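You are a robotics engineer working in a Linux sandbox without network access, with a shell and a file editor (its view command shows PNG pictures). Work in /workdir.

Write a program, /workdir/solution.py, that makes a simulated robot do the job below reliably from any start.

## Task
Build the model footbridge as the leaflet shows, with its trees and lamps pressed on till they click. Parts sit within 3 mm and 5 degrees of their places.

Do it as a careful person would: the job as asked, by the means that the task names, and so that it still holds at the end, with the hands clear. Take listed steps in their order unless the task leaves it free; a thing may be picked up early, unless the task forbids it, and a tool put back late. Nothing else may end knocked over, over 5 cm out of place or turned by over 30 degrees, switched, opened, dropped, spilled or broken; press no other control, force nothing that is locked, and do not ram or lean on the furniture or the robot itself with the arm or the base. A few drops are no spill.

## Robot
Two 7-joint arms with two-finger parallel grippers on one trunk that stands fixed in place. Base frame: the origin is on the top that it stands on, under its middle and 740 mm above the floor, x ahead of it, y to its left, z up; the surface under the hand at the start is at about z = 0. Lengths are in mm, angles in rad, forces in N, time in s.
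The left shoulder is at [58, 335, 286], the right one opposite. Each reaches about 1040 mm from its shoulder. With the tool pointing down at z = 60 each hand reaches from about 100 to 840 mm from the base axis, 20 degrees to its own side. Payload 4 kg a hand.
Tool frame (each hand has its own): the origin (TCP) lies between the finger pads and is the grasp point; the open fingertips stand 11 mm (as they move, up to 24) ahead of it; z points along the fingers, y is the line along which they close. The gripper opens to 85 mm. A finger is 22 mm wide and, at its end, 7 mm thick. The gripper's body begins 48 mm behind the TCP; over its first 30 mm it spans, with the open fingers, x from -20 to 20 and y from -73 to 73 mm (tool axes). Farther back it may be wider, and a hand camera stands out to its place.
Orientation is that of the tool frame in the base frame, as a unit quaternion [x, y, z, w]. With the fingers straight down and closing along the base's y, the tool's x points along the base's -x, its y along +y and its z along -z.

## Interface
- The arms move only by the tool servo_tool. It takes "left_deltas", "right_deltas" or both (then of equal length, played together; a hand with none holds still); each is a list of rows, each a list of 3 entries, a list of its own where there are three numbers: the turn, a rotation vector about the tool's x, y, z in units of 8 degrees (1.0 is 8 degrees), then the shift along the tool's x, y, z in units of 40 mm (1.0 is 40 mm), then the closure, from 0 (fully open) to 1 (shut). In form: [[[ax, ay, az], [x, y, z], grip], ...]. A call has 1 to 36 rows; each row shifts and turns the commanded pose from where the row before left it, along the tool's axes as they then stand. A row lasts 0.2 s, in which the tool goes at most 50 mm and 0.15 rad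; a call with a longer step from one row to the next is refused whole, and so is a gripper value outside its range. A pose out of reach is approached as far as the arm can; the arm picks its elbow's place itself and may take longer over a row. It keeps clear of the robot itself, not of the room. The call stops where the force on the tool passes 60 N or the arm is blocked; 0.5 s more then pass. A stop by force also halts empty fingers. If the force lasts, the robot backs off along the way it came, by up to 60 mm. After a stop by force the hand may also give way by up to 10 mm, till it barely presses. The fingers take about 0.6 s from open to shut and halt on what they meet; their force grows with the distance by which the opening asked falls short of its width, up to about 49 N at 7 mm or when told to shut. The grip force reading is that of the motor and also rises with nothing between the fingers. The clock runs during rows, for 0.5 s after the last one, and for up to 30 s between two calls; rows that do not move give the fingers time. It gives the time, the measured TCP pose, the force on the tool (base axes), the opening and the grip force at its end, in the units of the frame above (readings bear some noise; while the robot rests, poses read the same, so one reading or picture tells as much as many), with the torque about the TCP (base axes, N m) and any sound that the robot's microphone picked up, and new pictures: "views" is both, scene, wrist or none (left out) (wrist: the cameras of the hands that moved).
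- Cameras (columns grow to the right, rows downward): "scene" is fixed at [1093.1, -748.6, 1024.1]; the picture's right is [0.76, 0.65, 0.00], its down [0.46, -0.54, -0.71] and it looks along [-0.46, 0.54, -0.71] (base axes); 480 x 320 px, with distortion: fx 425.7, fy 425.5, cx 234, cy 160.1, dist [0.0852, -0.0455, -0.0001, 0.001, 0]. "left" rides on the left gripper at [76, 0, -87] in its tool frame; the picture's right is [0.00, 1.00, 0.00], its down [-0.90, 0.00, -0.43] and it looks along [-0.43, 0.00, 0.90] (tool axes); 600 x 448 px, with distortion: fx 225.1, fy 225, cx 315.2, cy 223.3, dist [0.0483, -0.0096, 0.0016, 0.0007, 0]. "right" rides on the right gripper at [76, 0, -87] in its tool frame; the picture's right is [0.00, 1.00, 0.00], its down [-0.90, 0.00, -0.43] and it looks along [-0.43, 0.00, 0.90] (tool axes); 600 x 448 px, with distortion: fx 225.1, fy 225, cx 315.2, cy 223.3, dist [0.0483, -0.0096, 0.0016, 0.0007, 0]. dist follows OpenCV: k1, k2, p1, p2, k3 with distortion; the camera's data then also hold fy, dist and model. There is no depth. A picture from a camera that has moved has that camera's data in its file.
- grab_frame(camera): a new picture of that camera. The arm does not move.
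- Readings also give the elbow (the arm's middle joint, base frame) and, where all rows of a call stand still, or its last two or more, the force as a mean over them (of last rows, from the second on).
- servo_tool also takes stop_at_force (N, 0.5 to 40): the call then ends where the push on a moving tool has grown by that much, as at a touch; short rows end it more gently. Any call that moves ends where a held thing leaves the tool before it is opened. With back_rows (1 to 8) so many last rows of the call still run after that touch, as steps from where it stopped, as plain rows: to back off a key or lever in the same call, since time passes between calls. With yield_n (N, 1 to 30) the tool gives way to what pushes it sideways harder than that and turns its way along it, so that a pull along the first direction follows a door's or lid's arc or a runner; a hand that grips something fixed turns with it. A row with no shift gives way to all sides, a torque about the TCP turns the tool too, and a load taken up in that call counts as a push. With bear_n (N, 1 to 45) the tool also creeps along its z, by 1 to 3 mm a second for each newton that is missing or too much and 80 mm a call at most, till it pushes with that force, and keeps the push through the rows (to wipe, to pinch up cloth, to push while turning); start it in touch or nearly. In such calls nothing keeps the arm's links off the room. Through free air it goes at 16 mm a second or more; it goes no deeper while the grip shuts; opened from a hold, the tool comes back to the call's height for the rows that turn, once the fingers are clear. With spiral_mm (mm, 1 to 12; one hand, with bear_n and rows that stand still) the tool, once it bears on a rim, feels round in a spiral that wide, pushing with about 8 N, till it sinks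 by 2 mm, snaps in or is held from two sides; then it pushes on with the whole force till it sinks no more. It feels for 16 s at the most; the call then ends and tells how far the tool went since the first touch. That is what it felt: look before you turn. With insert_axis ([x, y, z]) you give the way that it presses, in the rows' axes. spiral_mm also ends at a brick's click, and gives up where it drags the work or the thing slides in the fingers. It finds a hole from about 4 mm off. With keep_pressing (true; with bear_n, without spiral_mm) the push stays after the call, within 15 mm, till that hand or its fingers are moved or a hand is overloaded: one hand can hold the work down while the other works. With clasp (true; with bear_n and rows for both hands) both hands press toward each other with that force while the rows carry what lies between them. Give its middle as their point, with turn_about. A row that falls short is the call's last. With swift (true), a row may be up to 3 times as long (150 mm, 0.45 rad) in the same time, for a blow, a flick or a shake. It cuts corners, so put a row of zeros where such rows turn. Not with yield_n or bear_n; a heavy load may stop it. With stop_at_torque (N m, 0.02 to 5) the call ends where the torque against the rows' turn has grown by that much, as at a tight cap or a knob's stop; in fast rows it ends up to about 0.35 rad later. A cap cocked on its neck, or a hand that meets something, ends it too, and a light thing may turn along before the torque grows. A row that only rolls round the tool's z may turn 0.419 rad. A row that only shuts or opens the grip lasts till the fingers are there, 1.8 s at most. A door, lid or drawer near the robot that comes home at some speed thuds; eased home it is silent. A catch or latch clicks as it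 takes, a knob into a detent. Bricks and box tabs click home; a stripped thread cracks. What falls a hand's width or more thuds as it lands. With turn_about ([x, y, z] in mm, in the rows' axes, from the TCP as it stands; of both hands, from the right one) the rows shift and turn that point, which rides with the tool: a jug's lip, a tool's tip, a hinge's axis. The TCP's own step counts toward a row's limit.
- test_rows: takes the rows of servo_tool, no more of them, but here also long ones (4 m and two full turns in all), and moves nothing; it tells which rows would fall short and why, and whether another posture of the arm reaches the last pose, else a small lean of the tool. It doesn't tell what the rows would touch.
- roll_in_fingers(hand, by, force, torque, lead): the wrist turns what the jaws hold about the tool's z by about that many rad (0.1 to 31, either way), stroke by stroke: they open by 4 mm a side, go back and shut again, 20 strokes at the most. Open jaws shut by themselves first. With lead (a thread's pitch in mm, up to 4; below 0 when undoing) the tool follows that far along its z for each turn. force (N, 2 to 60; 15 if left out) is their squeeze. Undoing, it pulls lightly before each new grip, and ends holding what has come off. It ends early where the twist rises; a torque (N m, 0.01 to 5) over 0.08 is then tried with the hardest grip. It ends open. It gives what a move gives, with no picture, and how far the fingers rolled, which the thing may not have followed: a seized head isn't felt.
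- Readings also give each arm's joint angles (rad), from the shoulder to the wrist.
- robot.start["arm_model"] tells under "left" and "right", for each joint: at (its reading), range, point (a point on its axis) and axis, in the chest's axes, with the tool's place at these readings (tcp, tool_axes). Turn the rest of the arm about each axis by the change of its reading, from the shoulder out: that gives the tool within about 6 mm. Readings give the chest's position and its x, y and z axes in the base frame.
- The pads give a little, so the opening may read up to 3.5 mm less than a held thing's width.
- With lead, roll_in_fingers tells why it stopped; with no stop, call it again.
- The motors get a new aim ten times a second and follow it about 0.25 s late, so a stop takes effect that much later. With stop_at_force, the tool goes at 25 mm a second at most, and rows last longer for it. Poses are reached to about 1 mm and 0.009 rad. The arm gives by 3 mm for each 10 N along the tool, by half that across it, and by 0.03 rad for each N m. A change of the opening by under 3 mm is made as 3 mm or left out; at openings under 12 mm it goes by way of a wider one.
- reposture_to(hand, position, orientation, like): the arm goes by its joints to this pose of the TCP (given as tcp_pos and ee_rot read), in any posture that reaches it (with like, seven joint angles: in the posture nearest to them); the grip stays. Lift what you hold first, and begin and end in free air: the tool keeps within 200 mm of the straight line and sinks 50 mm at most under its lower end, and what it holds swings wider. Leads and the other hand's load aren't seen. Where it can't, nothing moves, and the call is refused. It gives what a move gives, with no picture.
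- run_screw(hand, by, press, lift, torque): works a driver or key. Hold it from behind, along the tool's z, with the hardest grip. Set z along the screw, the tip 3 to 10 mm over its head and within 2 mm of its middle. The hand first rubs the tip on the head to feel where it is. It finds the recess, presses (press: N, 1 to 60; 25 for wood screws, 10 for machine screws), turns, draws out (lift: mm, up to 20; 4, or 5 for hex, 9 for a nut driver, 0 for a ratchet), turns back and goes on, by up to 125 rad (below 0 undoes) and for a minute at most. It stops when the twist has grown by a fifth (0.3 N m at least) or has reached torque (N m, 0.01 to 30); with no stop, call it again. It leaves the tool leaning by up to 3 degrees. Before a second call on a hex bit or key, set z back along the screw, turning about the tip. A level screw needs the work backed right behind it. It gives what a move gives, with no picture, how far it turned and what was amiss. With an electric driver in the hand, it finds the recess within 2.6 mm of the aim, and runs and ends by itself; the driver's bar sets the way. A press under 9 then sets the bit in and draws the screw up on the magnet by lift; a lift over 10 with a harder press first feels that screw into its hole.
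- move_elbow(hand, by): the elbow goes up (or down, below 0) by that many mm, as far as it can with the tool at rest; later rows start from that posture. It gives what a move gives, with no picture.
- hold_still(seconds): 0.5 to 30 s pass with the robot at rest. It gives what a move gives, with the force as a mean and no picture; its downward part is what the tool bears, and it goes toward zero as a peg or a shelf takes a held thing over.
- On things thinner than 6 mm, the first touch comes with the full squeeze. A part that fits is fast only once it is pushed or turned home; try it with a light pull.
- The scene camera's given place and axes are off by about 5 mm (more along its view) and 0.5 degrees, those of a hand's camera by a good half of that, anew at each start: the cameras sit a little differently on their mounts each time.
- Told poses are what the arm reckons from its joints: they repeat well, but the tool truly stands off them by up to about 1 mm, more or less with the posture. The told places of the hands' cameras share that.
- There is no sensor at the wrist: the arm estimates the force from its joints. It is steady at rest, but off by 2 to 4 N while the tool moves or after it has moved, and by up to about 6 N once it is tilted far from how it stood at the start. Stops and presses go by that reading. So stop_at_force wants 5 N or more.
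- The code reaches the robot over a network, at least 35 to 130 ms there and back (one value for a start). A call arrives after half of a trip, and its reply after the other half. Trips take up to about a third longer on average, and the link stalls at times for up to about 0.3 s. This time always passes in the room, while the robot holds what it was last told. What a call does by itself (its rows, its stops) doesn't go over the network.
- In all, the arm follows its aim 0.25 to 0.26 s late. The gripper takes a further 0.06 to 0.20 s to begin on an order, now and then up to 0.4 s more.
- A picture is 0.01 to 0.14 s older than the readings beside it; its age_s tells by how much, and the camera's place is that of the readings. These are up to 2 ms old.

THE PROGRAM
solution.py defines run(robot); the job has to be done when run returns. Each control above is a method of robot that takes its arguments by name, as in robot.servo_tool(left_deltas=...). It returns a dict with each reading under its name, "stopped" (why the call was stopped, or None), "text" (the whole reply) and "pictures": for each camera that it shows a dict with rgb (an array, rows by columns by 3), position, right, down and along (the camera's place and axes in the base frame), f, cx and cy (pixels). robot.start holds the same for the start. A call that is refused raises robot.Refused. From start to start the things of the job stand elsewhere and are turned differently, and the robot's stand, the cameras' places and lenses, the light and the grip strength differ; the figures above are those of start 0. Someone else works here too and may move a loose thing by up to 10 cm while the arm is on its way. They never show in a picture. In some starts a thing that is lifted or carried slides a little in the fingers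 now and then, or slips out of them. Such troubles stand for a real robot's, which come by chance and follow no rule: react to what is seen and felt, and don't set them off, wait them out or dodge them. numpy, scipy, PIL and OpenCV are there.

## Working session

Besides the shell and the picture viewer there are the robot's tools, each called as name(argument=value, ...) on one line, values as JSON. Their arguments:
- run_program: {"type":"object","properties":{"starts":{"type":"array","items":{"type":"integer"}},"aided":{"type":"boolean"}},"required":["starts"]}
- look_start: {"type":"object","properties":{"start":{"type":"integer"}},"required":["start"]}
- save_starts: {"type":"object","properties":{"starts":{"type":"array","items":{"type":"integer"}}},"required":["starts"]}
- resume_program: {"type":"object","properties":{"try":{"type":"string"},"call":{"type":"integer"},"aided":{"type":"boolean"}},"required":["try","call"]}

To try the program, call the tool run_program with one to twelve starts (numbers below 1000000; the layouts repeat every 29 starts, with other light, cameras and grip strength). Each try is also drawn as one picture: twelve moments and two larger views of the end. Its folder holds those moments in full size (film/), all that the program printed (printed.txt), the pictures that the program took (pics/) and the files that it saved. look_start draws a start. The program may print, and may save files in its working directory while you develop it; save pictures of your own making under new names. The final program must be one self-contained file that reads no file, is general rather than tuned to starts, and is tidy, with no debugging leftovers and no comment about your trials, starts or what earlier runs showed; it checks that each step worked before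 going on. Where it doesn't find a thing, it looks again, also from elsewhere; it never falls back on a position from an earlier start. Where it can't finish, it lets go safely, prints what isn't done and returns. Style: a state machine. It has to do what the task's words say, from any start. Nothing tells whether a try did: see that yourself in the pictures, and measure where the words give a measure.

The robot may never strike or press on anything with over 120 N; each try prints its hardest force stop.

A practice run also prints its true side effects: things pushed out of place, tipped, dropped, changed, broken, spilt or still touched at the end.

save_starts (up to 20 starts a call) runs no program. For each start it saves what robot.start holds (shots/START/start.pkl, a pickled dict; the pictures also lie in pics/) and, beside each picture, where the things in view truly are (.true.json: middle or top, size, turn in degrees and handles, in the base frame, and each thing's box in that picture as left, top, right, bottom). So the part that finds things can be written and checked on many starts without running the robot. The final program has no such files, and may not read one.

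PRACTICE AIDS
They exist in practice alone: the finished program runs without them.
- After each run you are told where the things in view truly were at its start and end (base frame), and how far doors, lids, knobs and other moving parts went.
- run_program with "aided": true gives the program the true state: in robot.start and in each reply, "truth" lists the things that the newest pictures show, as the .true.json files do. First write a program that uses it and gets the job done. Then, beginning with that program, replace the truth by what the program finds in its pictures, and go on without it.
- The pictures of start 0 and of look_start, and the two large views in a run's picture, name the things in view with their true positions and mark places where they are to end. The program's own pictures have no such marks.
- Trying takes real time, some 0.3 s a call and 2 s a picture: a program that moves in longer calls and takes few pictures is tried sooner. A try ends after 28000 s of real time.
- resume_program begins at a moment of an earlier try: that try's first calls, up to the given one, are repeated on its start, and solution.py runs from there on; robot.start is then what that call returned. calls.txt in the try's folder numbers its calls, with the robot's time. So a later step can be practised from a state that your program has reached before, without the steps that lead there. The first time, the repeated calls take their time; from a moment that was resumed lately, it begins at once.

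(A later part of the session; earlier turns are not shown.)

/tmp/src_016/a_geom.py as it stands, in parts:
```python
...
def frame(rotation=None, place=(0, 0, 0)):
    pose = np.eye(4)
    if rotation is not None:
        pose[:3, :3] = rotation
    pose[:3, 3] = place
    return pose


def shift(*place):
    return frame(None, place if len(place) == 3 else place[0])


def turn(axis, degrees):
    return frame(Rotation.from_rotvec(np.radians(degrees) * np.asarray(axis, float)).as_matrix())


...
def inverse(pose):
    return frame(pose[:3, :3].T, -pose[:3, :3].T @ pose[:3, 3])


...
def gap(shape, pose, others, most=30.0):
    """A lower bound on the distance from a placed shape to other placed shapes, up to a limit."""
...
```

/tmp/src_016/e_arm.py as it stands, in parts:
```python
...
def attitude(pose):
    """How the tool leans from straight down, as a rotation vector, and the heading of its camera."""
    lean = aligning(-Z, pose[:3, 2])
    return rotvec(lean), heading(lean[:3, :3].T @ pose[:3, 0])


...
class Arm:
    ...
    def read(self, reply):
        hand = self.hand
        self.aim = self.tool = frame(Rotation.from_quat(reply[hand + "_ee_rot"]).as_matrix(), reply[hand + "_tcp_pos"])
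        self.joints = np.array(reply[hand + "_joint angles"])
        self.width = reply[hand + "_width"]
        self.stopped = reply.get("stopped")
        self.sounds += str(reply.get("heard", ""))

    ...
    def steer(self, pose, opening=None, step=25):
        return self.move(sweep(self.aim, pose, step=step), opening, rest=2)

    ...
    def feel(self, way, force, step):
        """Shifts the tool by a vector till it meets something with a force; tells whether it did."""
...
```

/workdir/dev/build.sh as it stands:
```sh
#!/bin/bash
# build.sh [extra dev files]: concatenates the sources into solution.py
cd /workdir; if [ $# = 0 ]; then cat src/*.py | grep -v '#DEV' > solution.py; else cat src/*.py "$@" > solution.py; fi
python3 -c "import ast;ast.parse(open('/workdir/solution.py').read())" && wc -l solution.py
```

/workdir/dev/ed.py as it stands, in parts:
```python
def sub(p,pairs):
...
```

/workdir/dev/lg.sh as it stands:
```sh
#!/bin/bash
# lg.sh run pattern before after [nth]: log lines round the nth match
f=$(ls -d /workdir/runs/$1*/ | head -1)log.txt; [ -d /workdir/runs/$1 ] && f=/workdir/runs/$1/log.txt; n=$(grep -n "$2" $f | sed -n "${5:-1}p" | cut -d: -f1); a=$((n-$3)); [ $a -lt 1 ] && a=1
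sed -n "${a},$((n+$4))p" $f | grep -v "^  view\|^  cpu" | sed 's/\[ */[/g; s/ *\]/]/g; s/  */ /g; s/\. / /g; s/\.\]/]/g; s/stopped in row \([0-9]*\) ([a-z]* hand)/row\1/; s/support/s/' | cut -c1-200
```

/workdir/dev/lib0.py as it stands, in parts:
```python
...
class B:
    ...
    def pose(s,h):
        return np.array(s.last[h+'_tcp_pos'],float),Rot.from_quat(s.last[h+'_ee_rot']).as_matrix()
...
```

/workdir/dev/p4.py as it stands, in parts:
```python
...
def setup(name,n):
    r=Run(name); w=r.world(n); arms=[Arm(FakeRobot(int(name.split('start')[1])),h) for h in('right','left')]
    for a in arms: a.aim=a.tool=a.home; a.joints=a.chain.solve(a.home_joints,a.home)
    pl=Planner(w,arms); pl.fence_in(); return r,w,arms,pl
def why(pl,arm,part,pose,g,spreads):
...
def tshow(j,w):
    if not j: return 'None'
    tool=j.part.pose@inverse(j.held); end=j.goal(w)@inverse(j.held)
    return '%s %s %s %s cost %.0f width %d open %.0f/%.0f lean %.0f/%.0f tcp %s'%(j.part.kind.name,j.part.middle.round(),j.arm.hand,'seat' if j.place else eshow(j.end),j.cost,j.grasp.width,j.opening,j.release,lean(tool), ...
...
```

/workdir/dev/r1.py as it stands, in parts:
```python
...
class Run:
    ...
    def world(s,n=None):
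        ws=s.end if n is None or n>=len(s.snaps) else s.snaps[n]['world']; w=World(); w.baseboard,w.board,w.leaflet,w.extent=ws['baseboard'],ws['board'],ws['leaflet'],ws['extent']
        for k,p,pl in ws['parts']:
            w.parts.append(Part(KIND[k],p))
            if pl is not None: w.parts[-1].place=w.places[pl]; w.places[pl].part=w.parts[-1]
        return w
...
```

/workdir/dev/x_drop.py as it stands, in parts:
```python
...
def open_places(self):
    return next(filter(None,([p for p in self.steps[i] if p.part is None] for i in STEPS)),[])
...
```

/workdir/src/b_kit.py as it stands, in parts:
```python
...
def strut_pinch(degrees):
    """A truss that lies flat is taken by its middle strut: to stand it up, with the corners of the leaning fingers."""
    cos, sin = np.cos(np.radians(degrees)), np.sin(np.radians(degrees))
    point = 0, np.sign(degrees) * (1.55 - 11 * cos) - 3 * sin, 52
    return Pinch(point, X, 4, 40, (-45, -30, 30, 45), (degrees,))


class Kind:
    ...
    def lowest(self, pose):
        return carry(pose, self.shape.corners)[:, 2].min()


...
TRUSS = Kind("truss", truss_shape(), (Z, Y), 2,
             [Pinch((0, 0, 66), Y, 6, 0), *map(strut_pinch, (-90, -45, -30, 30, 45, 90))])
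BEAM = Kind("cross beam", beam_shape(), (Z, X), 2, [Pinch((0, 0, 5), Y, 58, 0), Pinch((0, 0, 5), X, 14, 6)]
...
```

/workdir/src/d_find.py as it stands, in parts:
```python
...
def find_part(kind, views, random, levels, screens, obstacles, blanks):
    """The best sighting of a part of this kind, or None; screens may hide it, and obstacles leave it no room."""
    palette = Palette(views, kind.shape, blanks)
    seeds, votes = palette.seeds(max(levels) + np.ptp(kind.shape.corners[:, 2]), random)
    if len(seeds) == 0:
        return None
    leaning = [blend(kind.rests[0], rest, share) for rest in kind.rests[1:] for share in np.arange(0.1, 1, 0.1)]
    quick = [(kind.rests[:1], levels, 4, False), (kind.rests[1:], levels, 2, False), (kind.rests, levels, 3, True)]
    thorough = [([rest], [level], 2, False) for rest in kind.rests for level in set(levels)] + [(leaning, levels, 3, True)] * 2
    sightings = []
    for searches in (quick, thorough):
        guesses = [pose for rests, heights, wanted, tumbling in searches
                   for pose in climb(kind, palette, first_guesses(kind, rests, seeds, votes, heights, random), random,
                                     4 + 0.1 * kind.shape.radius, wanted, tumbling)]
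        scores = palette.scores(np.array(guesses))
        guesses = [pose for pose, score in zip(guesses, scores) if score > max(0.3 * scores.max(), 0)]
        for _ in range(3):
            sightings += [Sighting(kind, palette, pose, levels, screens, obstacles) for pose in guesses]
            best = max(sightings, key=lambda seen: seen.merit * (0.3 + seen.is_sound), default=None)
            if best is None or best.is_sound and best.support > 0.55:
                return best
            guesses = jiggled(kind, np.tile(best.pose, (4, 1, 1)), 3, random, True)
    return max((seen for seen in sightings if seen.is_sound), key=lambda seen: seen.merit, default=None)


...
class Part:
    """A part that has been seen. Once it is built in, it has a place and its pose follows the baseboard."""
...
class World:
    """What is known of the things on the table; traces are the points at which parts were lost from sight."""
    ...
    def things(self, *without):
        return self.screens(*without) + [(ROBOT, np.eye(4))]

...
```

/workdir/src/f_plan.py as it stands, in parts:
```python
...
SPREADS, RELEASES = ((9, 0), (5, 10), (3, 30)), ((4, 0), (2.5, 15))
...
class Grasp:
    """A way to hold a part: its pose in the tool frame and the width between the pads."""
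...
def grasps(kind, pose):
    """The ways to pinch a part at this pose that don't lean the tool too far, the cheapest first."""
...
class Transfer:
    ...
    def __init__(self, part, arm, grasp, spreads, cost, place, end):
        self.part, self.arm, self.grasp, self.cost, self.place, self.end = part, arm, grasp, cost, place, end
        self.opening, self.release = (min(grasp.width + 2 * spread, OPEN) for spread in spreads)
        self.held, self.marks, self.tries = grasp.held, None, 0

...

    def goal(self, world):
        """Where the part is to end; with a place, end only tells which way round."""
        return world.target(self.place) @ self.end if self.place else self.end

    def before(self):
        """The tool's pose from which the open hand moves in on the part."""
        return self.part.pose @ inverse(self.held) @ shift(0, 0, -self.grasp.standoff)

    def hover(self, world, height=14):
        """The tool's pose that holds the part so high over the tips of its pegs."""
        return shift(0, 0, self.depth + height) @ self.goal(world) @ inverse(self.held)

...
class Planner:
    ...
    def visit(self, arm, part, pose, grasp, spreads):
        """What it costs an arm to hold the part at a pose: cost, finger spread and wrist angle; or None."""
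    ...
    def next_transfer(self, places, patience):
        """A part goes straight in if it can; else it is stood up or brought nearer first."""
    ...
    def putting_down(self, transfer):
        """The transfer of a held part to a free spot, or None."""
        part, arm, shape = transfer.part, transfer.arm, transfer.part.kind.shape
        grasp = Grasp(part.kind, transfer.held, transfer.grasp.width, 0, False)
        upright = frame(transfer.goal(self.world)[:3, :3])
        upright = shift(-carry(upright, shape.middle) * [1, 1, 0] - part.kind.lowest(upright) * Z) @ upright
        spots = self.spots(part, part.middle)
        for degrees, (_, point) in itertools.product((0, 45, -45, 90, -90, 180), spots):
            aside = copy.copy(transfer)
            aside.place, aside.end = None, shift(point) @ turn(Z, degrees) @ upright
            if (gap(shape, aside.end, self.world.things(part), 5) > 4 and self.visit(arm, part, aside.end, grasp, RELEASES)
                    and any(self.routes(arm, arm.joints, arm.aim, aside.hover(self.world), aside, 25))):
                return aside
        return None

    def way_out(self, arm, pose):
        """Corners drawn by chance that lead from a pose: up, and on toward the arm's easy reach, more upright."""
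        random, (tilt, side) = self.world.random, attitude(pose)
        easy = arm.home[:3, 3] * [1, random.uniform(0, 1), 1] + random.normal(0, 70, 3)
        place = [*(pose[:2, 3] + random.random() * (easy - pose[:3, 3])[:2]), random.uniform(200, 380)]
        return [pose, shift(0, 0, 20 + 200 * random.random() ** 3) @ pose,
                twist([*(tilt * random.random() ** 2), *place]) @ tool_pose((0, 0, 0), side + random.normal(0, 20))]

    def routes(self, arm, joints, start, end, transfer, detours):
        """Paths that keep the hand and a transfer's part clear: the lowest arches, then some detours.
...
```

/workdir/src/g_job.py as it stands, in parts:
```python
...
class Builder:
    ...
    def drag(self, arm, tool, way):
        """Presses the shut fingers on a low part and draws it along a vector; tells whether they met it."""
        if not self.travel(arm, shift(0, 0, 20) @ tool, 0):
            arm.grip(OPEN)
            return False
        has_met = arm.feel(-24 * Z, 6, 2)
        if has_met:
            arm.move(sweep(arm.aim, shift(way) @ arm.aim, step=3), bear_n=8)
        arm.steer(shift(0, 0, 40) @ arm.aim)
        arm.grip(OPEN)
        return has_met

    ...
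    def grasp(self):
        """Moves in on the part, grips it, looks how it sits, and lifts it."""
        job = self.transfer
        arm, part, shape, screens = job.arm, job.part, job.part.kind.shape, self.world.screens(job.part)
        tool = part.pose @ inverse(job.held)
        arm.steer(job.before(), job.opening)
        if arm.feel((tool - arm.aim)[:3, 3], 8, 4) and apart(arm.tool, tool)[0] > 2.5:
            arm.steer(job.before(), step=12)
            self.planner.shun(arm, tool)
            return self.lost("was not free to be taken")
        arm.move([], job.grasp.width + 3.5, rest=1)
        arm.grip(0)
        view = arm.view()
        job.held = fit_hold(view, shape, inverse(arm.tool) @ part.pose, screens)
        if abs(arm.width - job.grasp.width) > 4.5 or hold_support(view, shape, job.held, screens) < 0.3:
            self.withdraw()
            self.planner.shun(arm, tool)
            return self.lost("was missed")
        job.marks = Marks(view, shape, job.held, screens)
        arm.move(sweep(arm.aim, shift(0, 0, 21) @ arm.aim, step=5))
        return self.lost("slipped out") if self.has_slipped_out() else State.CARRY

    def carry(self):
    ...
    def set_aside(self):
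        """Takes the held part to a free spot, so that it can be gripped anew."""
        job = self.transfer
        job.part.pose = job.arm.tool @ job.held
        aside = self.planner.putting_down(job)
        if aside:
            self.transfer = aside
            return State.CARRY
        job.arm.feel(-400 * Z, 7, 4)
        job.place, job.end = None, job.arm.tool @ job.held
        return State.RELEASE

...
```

View /workdir/pics/a.png

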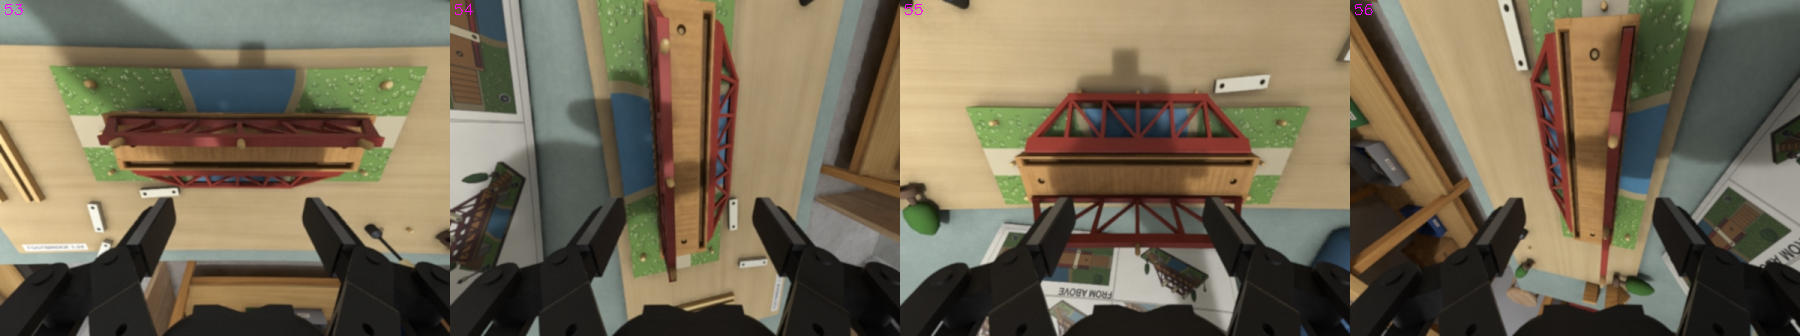

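```bash
cd /workdir && cat > /tmp/e.py <<'E'
exec(open('/workdir/dev/ed.py').read())
sub('src/d_find.py',[
('for share in np.arange(0.1, 1, 0.1)]','for share in np.arange(0.1, 1.7, 0.1)]'),
('''for level in set(levels)] + [(leaning, levels, 3, True)] * 2
''','''for level in set(levels)]
    thorough += [(leaning[first:first + 4], levels, 2, True) for first in range(0, len(leaning), 4)]
'''),
])
sub('src/g_job.py',[('arm.feel(-24 * Z, 6, 2)','arm.feel(-34 * Z, 6, 2)')])
E
python3 /tmp/e.py; for i in 53-56 75-78; do python3 dev/s7.py 017_start3 truss $i 2>&1 | cut -c1-120 | grep "s0.[3-9]\|found"; done
```

```text
 guess [513. -71.  47.] [-0.66  0.01  0.75] -> [513. -70.  45.] [-0.68 -0.02  0.73] s0.32 c0.63 m8.7 False overlaps [(0,
 guess [ 512. -110.   46.] [-0.67 -0.05  0.74] -> [ 513. -109.   45.] [-0.7  -0.03  0.71] s0.34 c0.60 m9.4 True overlaps
 guess [515. -71.  42.] [ 0.73  0.04 -0.68] -> [515. -70.  43.] [ 0.72 -0.   -0.69] s0.55 c0.96 m30.8 True overlaps [] 1
found [484.09 -70.02  72.5 ] e[133.94   0.13  89.77]
 guess [516. -70.  41.] [ 0.72  0.01 -0.69] -> [515. -70.  43.] [ 0.72 -0.   -0.7 ] s0.58 c0.97 m38.1 True overlaps [] 1
found [484.41 -70.02  72.55] e[134.23   0.12  89.86]
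```

```bash
cd /workdir && cat > /tmp/e.py <<'E'
exec(open('/workdir/dev/ed.py').read())
sub('src/f_plan.py',[
(('        self.held, self.marks, self.tries = grasp.held','    def goal'),'''        self.held, self.origin, self.marks, self.tries = grasp.held, part.pose, None, 0
        self.depth = place.depth if place else 0

'''),
(('        """The transfer of a held part to a free spot, or None."""','    def way_out'),'''        """The transfer of a held part to a free spot where it can stand, else back to where it came from; or None."""
        part, arm, shape = transfer.part, transfer.arm, transfer.part.kind.shape
        grasp = Grasp(part.kind, transfer.held, transfer.grasp.width, 0, False)
        upright = frame(transfer.goal(self.world)[:3, :3])
        upright = shift(-carry(upright, shape.middle) * [1, 1, 0] - part.kind.lowest(upright) * Z) @ upright
        spots = [] if part.kind is TRUSS else self.spots(part, part.middle)
        ends = (shift(point) @ turn(Z, degrees) @ upright for degrees in (0, 45, -45, 90, -90, 180) for _, point in spots)
        free = (end for end in ends
                if gap(shape, end, self.world.things(part), 5) > 4 and self.visit(arm, part, end, grasp, RELEASES))
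        for end in itertools.chain(free, [transfer.origin]):
            aside = copy.copy(transfer)
            aside.place, aside.end, aside.depth = None, end, 10
            if any(self.routes(arm, arm.joints, arm.aim, aside.hover(self.world), aside, 25)):
                return aside
        return None

'''),
])
sub('src/g_job.py',[
('''        tool = part.pose @ inverse(job.held)
        arm.steer(job.before(), job.opening)''','''        tool, job.origin = part.pose @ inverse(job.held), part.pose
        arm.steer(job.before(), job.opening)'''),
('"""Takes the held part to a free spot, so that it can be gripped anew."""','"""Puts the held part down, so that it can be gripped anew."""'),
])
E
python3 /tmp/e.py; cat > /tmp/t.py <<'E'
exec(open('/workdir/dev/p4.py').read())
r,w,arms,pl=setup('017_start3',78)
World.open_places=lambda self: [p for p in self.steps[3] if p.part is None]
tr=Part(TRUSS,frame(Rotation.from_euler('xyz',[134.2,0.1,89.86],degrees=True).as_matrix(),(484.4,-70,72.5))); w.parts.append(tr)
for g in grasps(TRUSS,tr.pose):
    tool=tr.pose@inverse(g.held); print(round(g.cost),g.width,tool[:3,2].round(2),round(attitude(tool)[1]),[why(pl,a,tr,tr.pose,g,SPREADS) for a in arms])
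print(tshow(pl.next_transfer(w.open_places(),1) or pl.next_transfer(w.open_places(),4),w))
E
python3 /tmp/t.py
```

```text
21 6 [ 0.72 -0.   -0.7 ] 90 ['ik', 'floor']
21 6 [ 0.72 -0.   -0.7 ] -90 ['floor', 'floor']
23 6 [ 0.69  0.26 -0.67] 96 ['floor', 'floor']
23 6 [ 0.69  0.26 -0.67] -84 ['floor', 'floor']
23 6 [ 0.69 -0.26 -0.67] 84 ['floor', 'floor']
23 6 [ 0.69 -0.26 -0.67] -96 ['floor', 'floor']
28 6 [ 0.62  0.5  -0.6 ] 103 ['floor', 'floor']
28 6 [ 0.62  0.5  -0.6 ] -77 ['ik', 'floor']
28 6 [ 0.62 -0.5  -0.6 ] 77 ['floor', 'floor']
28 6 [ 0.62 -0.5  -0.6 ] -103 ['floor', 'floor']
29 6 [ 0.72 -0.   -0.7 ] 90 ['ik', 'floor']
29 6 [ 0.72 -0.   -0.7 ] -90 ['floor', 'floor']
31 6 [ 0.69  0.26 -0.67] 96 ['floor', 'floor']
31 6 [ 0.69  0.26 -0.67] -84 ['floor', 'floor']
31 6 [ 0.69 -0.26 -0.67] 84 ['floor', 'floor']
31 6 [ 0.69 -0.26 -0.67] -96 ['floor', 'floor']
36 6 [ 0.62  0.5  -0.6 ] 103 ['floor', 'floor']
36 6 [ 0.62  0.5  -0.6 ] -77 ['ik', 'floor']
36 6 [ 0.62 -0.5  -0.6 ] 77 ['floor', 'floor']
36 6 [ 0.62 -0.5  -0.6 ] -103 ['floor', 'floor']
36 6 [ 0.51  0.71 -0.49] 110 ['floor', 'ik']
36 6 [ 0.51  0.71 -0.49] -70 ['floor', 'ik']
37 6 [ 0.51 -0.71 -0.49] 70 ['floor', 'floor']
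37 6 [ 0.51 -0.71 -0.49] -110 ['floor', 'floor']
44 6 [ 0.51  0.71 -0.49] 110 ['floor', 'ik']
44 6 [ 0.51  0.71 -0.49] -70 ['floor', 'ik']
45 6 [ 0.51 -0.71 -0.49] 70 ['floor', 'floor']
45 6 [ 0.51 -0.71 -0.49] -110 ['floor', 'floor']
46 6 [ 0.72 -0.   -0.7 ] 90 ['ik', 'floor']
46 6 [ 0.72 -0.   -0.7 ] -90 ['floor', 'floor']
48 6 [ 0.69  0.26 -0.67] 96 ['floor', 'floor']
48 6 [ 0.69  0.26 -0.67] -84 ['floor', 'floor']
48 6 [ 0.69 -0.26 -0.67] 84 ['floor', 'floor']
48 6 [ 0.69 -0.26 -0.67] -96 ['floor', 'floor']
53 6 [ 0.62  0.5  -0.6 ] 103 ['floor', 'floor']
53 6 [ 0.62  0.5  -0.6 ] -77 ['floor', 'floor']
53 6 [ 0.62 -0.5  -0.6 ] 77 ['floor', 'floor']
53 6 [ 0.62 -0.5  -0.6 ] -103 ['floor', 'floor']
60 4 [-0.7   0.   -0.72] 180 ['ik', 'ik']
60 4 [-0.7   0.   -0.72] 0 ['ik', 'ik']
61 6 [ 0.51  0.71 -0.49] 110 ['floor', 'ik']
61 6 [ 0.51  0.71 -0.49] -70 ['floor', 'ik']
62 6 [ 0.51 -0.71 -0.49] 70 ['floor', 'floor']
62 6 [ 0.51 -0.71 -0.49] -110 ['floor', 'floor']
68 4 [-0.7   0.   -0.72] 180 ['ik', 'ik']
68 4 [-0.7   0.   -0.72] 0 ['ik', 'ik']
85 4 [-0.7   0.   -0.72] 180 ['ik', 'ik']
85 4 [-0.7   0.   -0.72] 0 ['ik', 'ik']
None
```

```bash
cd /workdir && cat > /tmp/e.py <<'E'
exec(open('/workdir/dev/ed.py').read())
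sub('src/b_kit.py',[
('(1.55 - 11 * cos)','(1.55 - 11 * abs(cos))'),
('(-90, -45, -30, 30, 45, 90)','(-135, -90, -45, -30, 30, 45, 90, 135)'),
])
E
python3 /tmp/e.py; python3 /tmp/t.py | grep " 4 \[\|^truss\|None"; dev/build.sh dev/hooks.py
```

```text
40 4 [ 0.01 -0.   -1.  ] 180 ['truss', 'truss']
40 4 [ 0.01 -0.   -1.  ] 0 ['spread', 'spread']
48 4 [ 0.01 -0.   -1.  ] 180 ['truss', 'truss']
48 4 [ 0.01 -0.   -1.  ] 0 ['spread', 'spread']
60 4 [-0.7   0.   -0.72] 180 ['ik', 'ik']
60 4 [-0.7   0.   -0.72] 0 ['ik', 'ik']
65 4 [ 0.01 -0.   -1.  ] 180 ['truss', 'truss']
65 4 [ 0.01 -0.   -1.  ] 0 ['spread', 'spread']
68 4 [-0.7   0.   -0.72] 180 ['ik', 'ik']
68 4 [-0.7   0.   -0.72] 0 ['ik', 'ik']
85 4 [-0.7   0.   -0.72] 180 ['ik', 'ik']
85 4 [-0.7   0.   -0.72] 0 ['ik', 'ik']
None
2353 solution.py
```

run_program(starts=[62,35,40,2])

```text
start 62: the program ran to its end; ended at 752 s after 433 calls; force stops 0; side effects: none; picture: runs/018_start62/film.png
truly, at the start (base frame, mm): bridge baseboard middle [412.0, -20.0, 25.0], turned 90.0 degrees; bridge deck middle [598.0, -48.0, 20.0], turned -104.0 degrees; bridge pier middle [525.0, 195.0, 36.0], turned 90.0 degrees; bridge stair middle [484.0, 321.0, 38.0], turned 81.0 degrees; bridge truss middle [505.0, -380.0, 55.0], turned -180.0 degrees; bridge pier middle [562.0, 279.0, 36.0], turned 118.0 degrees; bridge stair middle [417.0, 375.0, 26.0], turned 10.0 degrees; bridge truss middle [505.0, -435.0, 55.0], turned -180.0 degrees; cross beam middle [470.0, -325.0, 17.0], turned -69.0 degrees; cross beam middle [618.0, -277.0, 17.0], turned -105.0 degrees; cross beam middle [673.0, -370.0, 17.0], turned 4.0 degrees; model street lamp middle [625.0, 105.0, 54.0], turned 90.0 degrees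; model tree middle [371.0, 244.0, 27.0], turned -107.0 degrees; model street lamp middle [625.0, 160.0, 54.0], turned 90.0 degrees; model tree middle [544.0, 351.0, 18.0], turned 65.0 degrees; bridge leaflet middle [207.0, -49.0, 133.0], turned 91.0 degrees
truly, at the end (base frame, mm): bridge baseboard middle [429.0, -28.0, 25.0], turned 94.0 degrees; bridge deck middle [429.0, -28.0, 72.0], turned -86.0 degrees; bridge pier middle [421.0, 76.0, 52.0], turned 94.0 degrees; bridge stair middle [440.0, -185.0, 54.0], turned 94.0 degrees; bridge truss middle [451.0, -26.0, 111.0], turned -86.0 degrees; bridge pier middle [436.0, -133.0, 52.0], turned 94.0 degrees; bridge stair middle [417.0, 128.0, 54.0], turned -86.0 degrees; bridge truss middle [407.0, -30.0, 111.0], turned -86.0 degrees; cross beam middle [434.0, -97.0, 149.0], turned -85.0 degrees; cross beam middle [424.0, 42.0, 149.0], turned -85.0 degrees; cross beam middle [429.0, -29.0, 149.0], turned 94.0 degrees; model street lamp middle [494.0, -194.0, 70.0], turned 76.0 degrees; model tree middle [364.0, 127.0, 73.0], turned 74.0 degrees; model street lamp middle [469.0, 145.0, 70.0], turned 90.0 degrees; model tree middle [388.0, -192.0, 73.0], turned 87.0 degrees; orange t-shirt middle [180.0, -544.0, 39.0], its own corners (two of the hem, then the upper outer ends) [[185.0, -463.0, 6.0], [203.0, -539.0, 5.0], [82.0, -560.0, 5.0], [253.0, -483.0, 7.0]], the middle of its top edge [128.0, -636.0, 6.0], 17% lying open
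The footbridge is built.
views 98 calls 261 cpu 113

start 35: the program ran to its end; ended at 830 s after 481 calls; force stops 0; side effects: none; picture: runs/018_start35/film.png
truly, at the start (base frame, mm): bridge baseboard middle [455.0, -70.0, 25.0], turned 90.0 degrees; bridge deck middle [610.0, -70.0, 20.0], turned 90.0 degrees; bridge pier middle [494.0, 195.0, 36.0], turned 15.0 degrees; bridge stair middle [387.0, 185.0, 38.0], turned -87.0 degrees; bridge truss middle [505.0, -380.0, 55.0], turned -180.0 degrees; bridge pier middle [525.0, 275.0, 36.0], turned 90.0 degrees; bridge stair middle [398.0, 300.0, 38.0], turned 66.0 degrees; bridge truss middle [505.0, -435.0, 55.0], turned -180.0 degrees; cross beam middle [666.0, -62.0, 17.0], turned -3.0 degrees; cross beam middle [452.0, -308.0, 17.0], turned 45.0 degrees; cross beam middle [638.0, -283.0, 17.0], turned 47.0 degrees; model street lamp middle [625.0, 105.0, 54.0], turned 90.0 degrees; model tree middle [613.0, 323.0, 27.0], turned 105.0 degrees; model street lamp middle [625.0, 160.0, 54.0], turned 90.0 degrees; model tree middle [671.0, 344.0, 21.0], turned 134.0 degrees; bridge project board middle [525.0, -70.0, 11.0], turned 90.0 degrees
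truly, at the end (base frame, mm): bridge baseboard middle [455.0, -70.0, 25.0], turned 90.0 degrees; bridge deck middle [456.0, -69.0, 72.0], turned 90.0 degrees; bridge pier middle [456.0, -175.0, 52.0], turned -90.0 degrees; bridge stair middle [455.0, 87.0, 54.0], turned -90.0 degrees; bridge truss middle [478.0, -69.0, 111.0], turned -90.0 degrees; bridge pier middle [455.0, 35.0, 52.0], turned 90.0 degrees; bridge stair middle [455.0, -226.0, 54.0], turned 90.0 degrees; bridge truss middle [433.0, -69.0, 111.0], turned -90.0 degrees; cross beam middle [456.0, -69.0, 149.0], turned 89.0 degrees; cross beam middle [456.0, -139.0, 149.0], turned 90.0 degrees; cross beam middle [456.0, 1.0, 149.0], turned 90.0 degrees; model street lamp middle [508.0, -240.0, 70.0], turned 90.0 degrees; model tree middle [402.0, -230.0, 73.0], turned 79.0 degrees; model street lamp middle [508.0, 100.0, 70.0], turned 90.0 degrees; model tree middle [402.0, 90.0, 73.0], turned 14.0 degrees; orange t-shirt middle [180.0, -544.0, 39.0], its own corners (two of the hem, then the upper outer ends) [[185.0, -463.0, 6.0], [203.0, -539.0, 5.0], [82.0, -560.0, 5.0], [253.0, -483.0, 7.0]], the middle of its top edge [128.0, -636.0, 6.0], 17% lying open
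Setback: the pier isn't where it was
Setback: the pier slid in the fingers
Setback: the deck stood on a rim
Setback: the deck slid in the fingers
Setback: the stair slid in the fingers
Setback: the cross beam slid in the fingers
Setback: the tree slid in the fingers
The footbridge is built.
views 114 calls 280 cpu 144

start 40: the program ran to its end; ended at 611 s after 268 calls; force stops 27, the hardest at 98 N; side effects: none; picture: runs/018_start40/film.png
truly, at the start (base frame, mm): bridge baseboard middle [371.0, -11.0, 25.0], turned 135.0 degrees; bridge deck middle [481.0, 99.0, 20.0], turned 135.0 degrees; bridge pier middle [233.0, 226.0, 36.0], turned 135.0 degrees; bridge stair middle [115.0, 79.0, 32.0], turned 51.0 degrees; bridge truss middle [626.0, -194.0, 55.0], turned -135.0 degrees; bridge pier middle [157.0, 296.0, 36.0], turned -113.0 degrees; bridge stair middle [1.0, 230.0, 30.0], turned -91.0 degrees; bridge truss middle [665.0, -233.0, 55.0], turned -135.0 degrees; cross beam middle [654.0, 6.0, 17.0], turned 58.0 degrees; cross beam middle [704.0, -55.0, 17.0], turned 43.0 degrees; cross beam middle [498.0, -235.0, 17.0], turned -128.0 degrees; model street lamp middle [368.0, 233.0, 54.0], turned 135.0 degrees; model tree middle [314.0, 350.0, 27.0], turned -122.0 degrees; model street lamp middle [329.0, 272.0, 54.0], turned 135.0 degrees; model tree middle [201.0, 348.0, 27.0], turned -85.0 degrees; bridge project board middle [421.0, 39.0, 11.0], turned 135.0 degrees
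truly, at the end (base frame, mm): bridge baseboard middle [373.0, -9.0, 25.0], turned 135.0 degrees; bridge deck middle [373.0, -9.0, 72.0], turned 135.0 degrees; bridge pier middle [299.0, 65.0, 52.0], turned 135.0 degrees; bridge stair middle [158.0, 146.0, 38.0], turned -15.0 degrees; bridge truss middle [627.0, -193.0, 55.0], turned -135.0 degrees; bridge pier middle [447.0, -83.0, 52.0], turned 135.0 degrees; bridge stair middle [6.0, 229.0, 26.0], turned -96.0 degrees; bridge truss middle [666.0, -232.0, 55.0], turned -135.0 degrees; cross beam middle [655.0, 8.0, 17.0], turned 59.0 degrees; cross beam middle [706.0, -53.0, 17.0], turned 43.0 degrees; cross beam middle [499.0, -233.0, 17.0], turned -128.0 degrees; model street lamp middle [415.0, 255.0, 17.0], turned 109.0 degrees; model tree middle [315.0, 351.0, 27.0], turned -122.0 degrees; model street lamp middle [330.0, 274.0, 54.0], turned 135.0 degrees; model tree middle [202.0, 349.0, 27.0], turned -85.0 degrees; orange t-shirt middle [512.0, -540.0, 39.0], its own corners (two of the hem, then the upper outer ends) [[458.0, -480.0, 6.0], [525.0, -521.0, 5.0], [454.0, -621.0, 5.0], [521.0, -446.0, 7.0]], the middle of its top edge [540.0, -642.0, 6.0], 17% lying open
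Setback: the stair wasn't reached
Setback: the stair wasn't reached
Setback: the stair wasn't reached
Setback: the stair wasn't reached
Setback: the stair wasn't reached
Setback: the stair wasn't reached
Setback: the stair wasn't reached
Setback: the stair wasn't reached
Setback: the stair wasn't reached
Setback: the stair wasn't reached
Setback: the stair wasn't reached
Setback: the stair wasn't reached
Setback: the stair wasn't reached
Setback: the stair wasn't reached
Not in place: stair, stair, truss, truss, cross beam, cross beam, cross beam, tree, tree, lamp, lamp
views 42 calls 142 cpu 229

start 2: the program ran to its end; ended at 899 s after 509 calls; force stops 0; side effects: none; picture: runs/018_start2/film.png
truly, at the start (base frame, mm): bridge baseboard middle [455.0, -70.0, 25.0], turned 90.0 degrees; bridge deck middle [580.0, -142.0, 20.0], turned 94.0 degrees; bridge pier middle [510.0, 201.0, 36.0], turned -130.0 degrees; bridge stair middle [452.0, 267.0, 38.0], turned -11.0 degrees; bridge truss middle [505.0, -380.0, 55.0], turned -180.0 degrees; bridge pier middle [563.0, 283.0, 36.0], turned 56.0 degrees; bridge stair middle [681.0, 288.0, 38.0], turned -103.0 degrees; bridge truss middle [505.0, -435.0, 55.0], turned -180.0 degrees; cross beam middle [481.0, -317.0, 17.0], turned -75.0 degrees; cross beam middle [669.0, -358.0, 17.0], turned -154.0 degrees; cross beam middle [672.0, -193.0, 17.0], turned -164.0 degrees; model street lamp middle [625.0, 105.0, 54.0], turned 90.0 degrees; model tree middle [377.0, 326.0, 27.0], turned 81.0 degrees; model street lamp middle [625.0, 160.0, 54.0], turned 90.0 degrees; model tree middle [371.0, 182.0, 27.0], turned 104.0 degrees; bridge project board middle [525.0, -70.0, 11.0], turned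 90.0 degrees
truly, at the end (base frame, mm): bridge baseboard middle [455.0, -70.0, 25.0], turned 90.0 degrees; bridge deck middle [454.0, -70.0, 72.0], turned 90.0 degrees; bridge pier middle [454.0, 35.0, 52.0], turned -90.0 degrees; bridge stair middle [455.0, 87.0, 54.0], turned -90.0 degrees; bridge truss middle [477.0, -70.0, 111.0], turned -90.0 degrees; bridge pier middle [455.0, -175.0, 52.0], turned -90.0 degrees; bridge stair middle [455.0, -227.0, 54.0], turned 90.0 degrees; bridge truss middle [432.0, -70.0, 111.0], turned -90.0 degrees; cross beam middle [454.0, -139.0, 149.0], turned -90.0 degrees; cross beam middle [455.0, -70.0, 149.0], turned -90.0 degrees; cross beam middle [454.0, 0.0, 149.0], turned -90.0 degrees; model street lamp middle [507.0, -240.0, 70.0], turned 83.0 degrees; model tree middle [401.0, -230.0, 73.0], turned 71.0 degrees; model street lamp middle [508.0, 100.0, 70.0], turned 90.0 degrees; model tree middle [402.0, 90.0, 73.0], turned -114.0 degrees; orange t-shirt middle [180.0, -544.0, 39.0], its own corners (two of the hem, then the upper outer ends) [[185.0, -463.0, 6.0], [203.0, -539.0, 5.0], [82.0, -560.0, 5.0], [253.0, -483.0, 7.0]], the middle of its top edge [127.0, -636.0, 6.0], 17% lying open
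Setback: the pier slipped out
Setback: the pier slipped out
Setback: the pier slid in the fingers
Setback: the pier didn't stay
Setback: the tree slid in the fingers
The footbridge is built.
views 116 calls 297 cpu 147
```

```bash
cd /workdir; dev/lg.sh 018_start40 "planBOLD\|plan!BOLD" 45 40 | grep -v "CANT\|settle\|slide:\|hold:" | cut -c1-260; grep -c CANT runs/018_start40/log.txt
```

```text
LOCATE
 t7.9 l tcp[410 508 329.8] w85.3 g0 F[0 0 1] 
 t14.1 r tcp[408.4 -513.7 329.9] w85.3 g0 F[2 0 1] 
SURVEY
 t19.3 r tcp[593.9 -247.4 201.9] w85.3 g0 F[1 -0 2] 
 t27.3 r tcp[708.3 -276.4 202.5] w85.3 g0 F[1 1 1] 
 t28.2 r tcp[708.3 -276.4 202.6] w85.3 g0 F[0 1 1] 
 t30.6 r tcp[623.4 -192 201.9] w85.3 g0 F[2 0 2] 
 t33.0 r tcp[545.2 -114.4 202.8] w85.3 g0 F[1 -0 1] 
 t35.5 r tcp[410.4 -51 148] w85.3 g0 F[3 -0 3] 
 t39.5 r tcp[417.5 -58 148.2] w85.3 g0 F[1 -0 2] 
 t41.9 r tcp[461 -128.8 203.1] w85.3 g0 F[1 0 2] 
 t44.9 r tcp[701.2 -155.5 203.1] w85.3 g0 F[-0 0 2] 
 calibrate True 8 [-0.58 -0.54 1.39] r[-0.05 -0.01 -0.04] [371.3 -10.5 28] e[-0 0 135]
 t49.4 r tcp[409.2 -513.8 329.5] w85.3 g0 F[3 -0 0] 
 t54.5 l tcp[351 23.8 149] w85.3 g0 F[1 3 -1] 
 t57.5 l tcp[160.5 164.2 191.8] w85.3 g0 F[0 1 1] 
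 t62.5 l tcp[202.3 331.9 170.9] w85.3 g0 F[1 -2 -1] 
 t65.2 l tcp[236.6 209.5 192.2] w85.3 g0 F[0 1 -0] 
 t67.5 l tcp[264.7 166.3 203] w85.3 g0 F[0 2 -1] 
 t70.1 l tcp[328.9 32.3 147.9] w85.3 g0 F[0 2 -0] 
 t74.1 l tcp[321.8 39.2 148.2] w85.3 g0 F[1 1 1] 
 t76.4 l tcp[250.8 81.9 203.1] w85.3 g0 F[2 0 0] 
0
```

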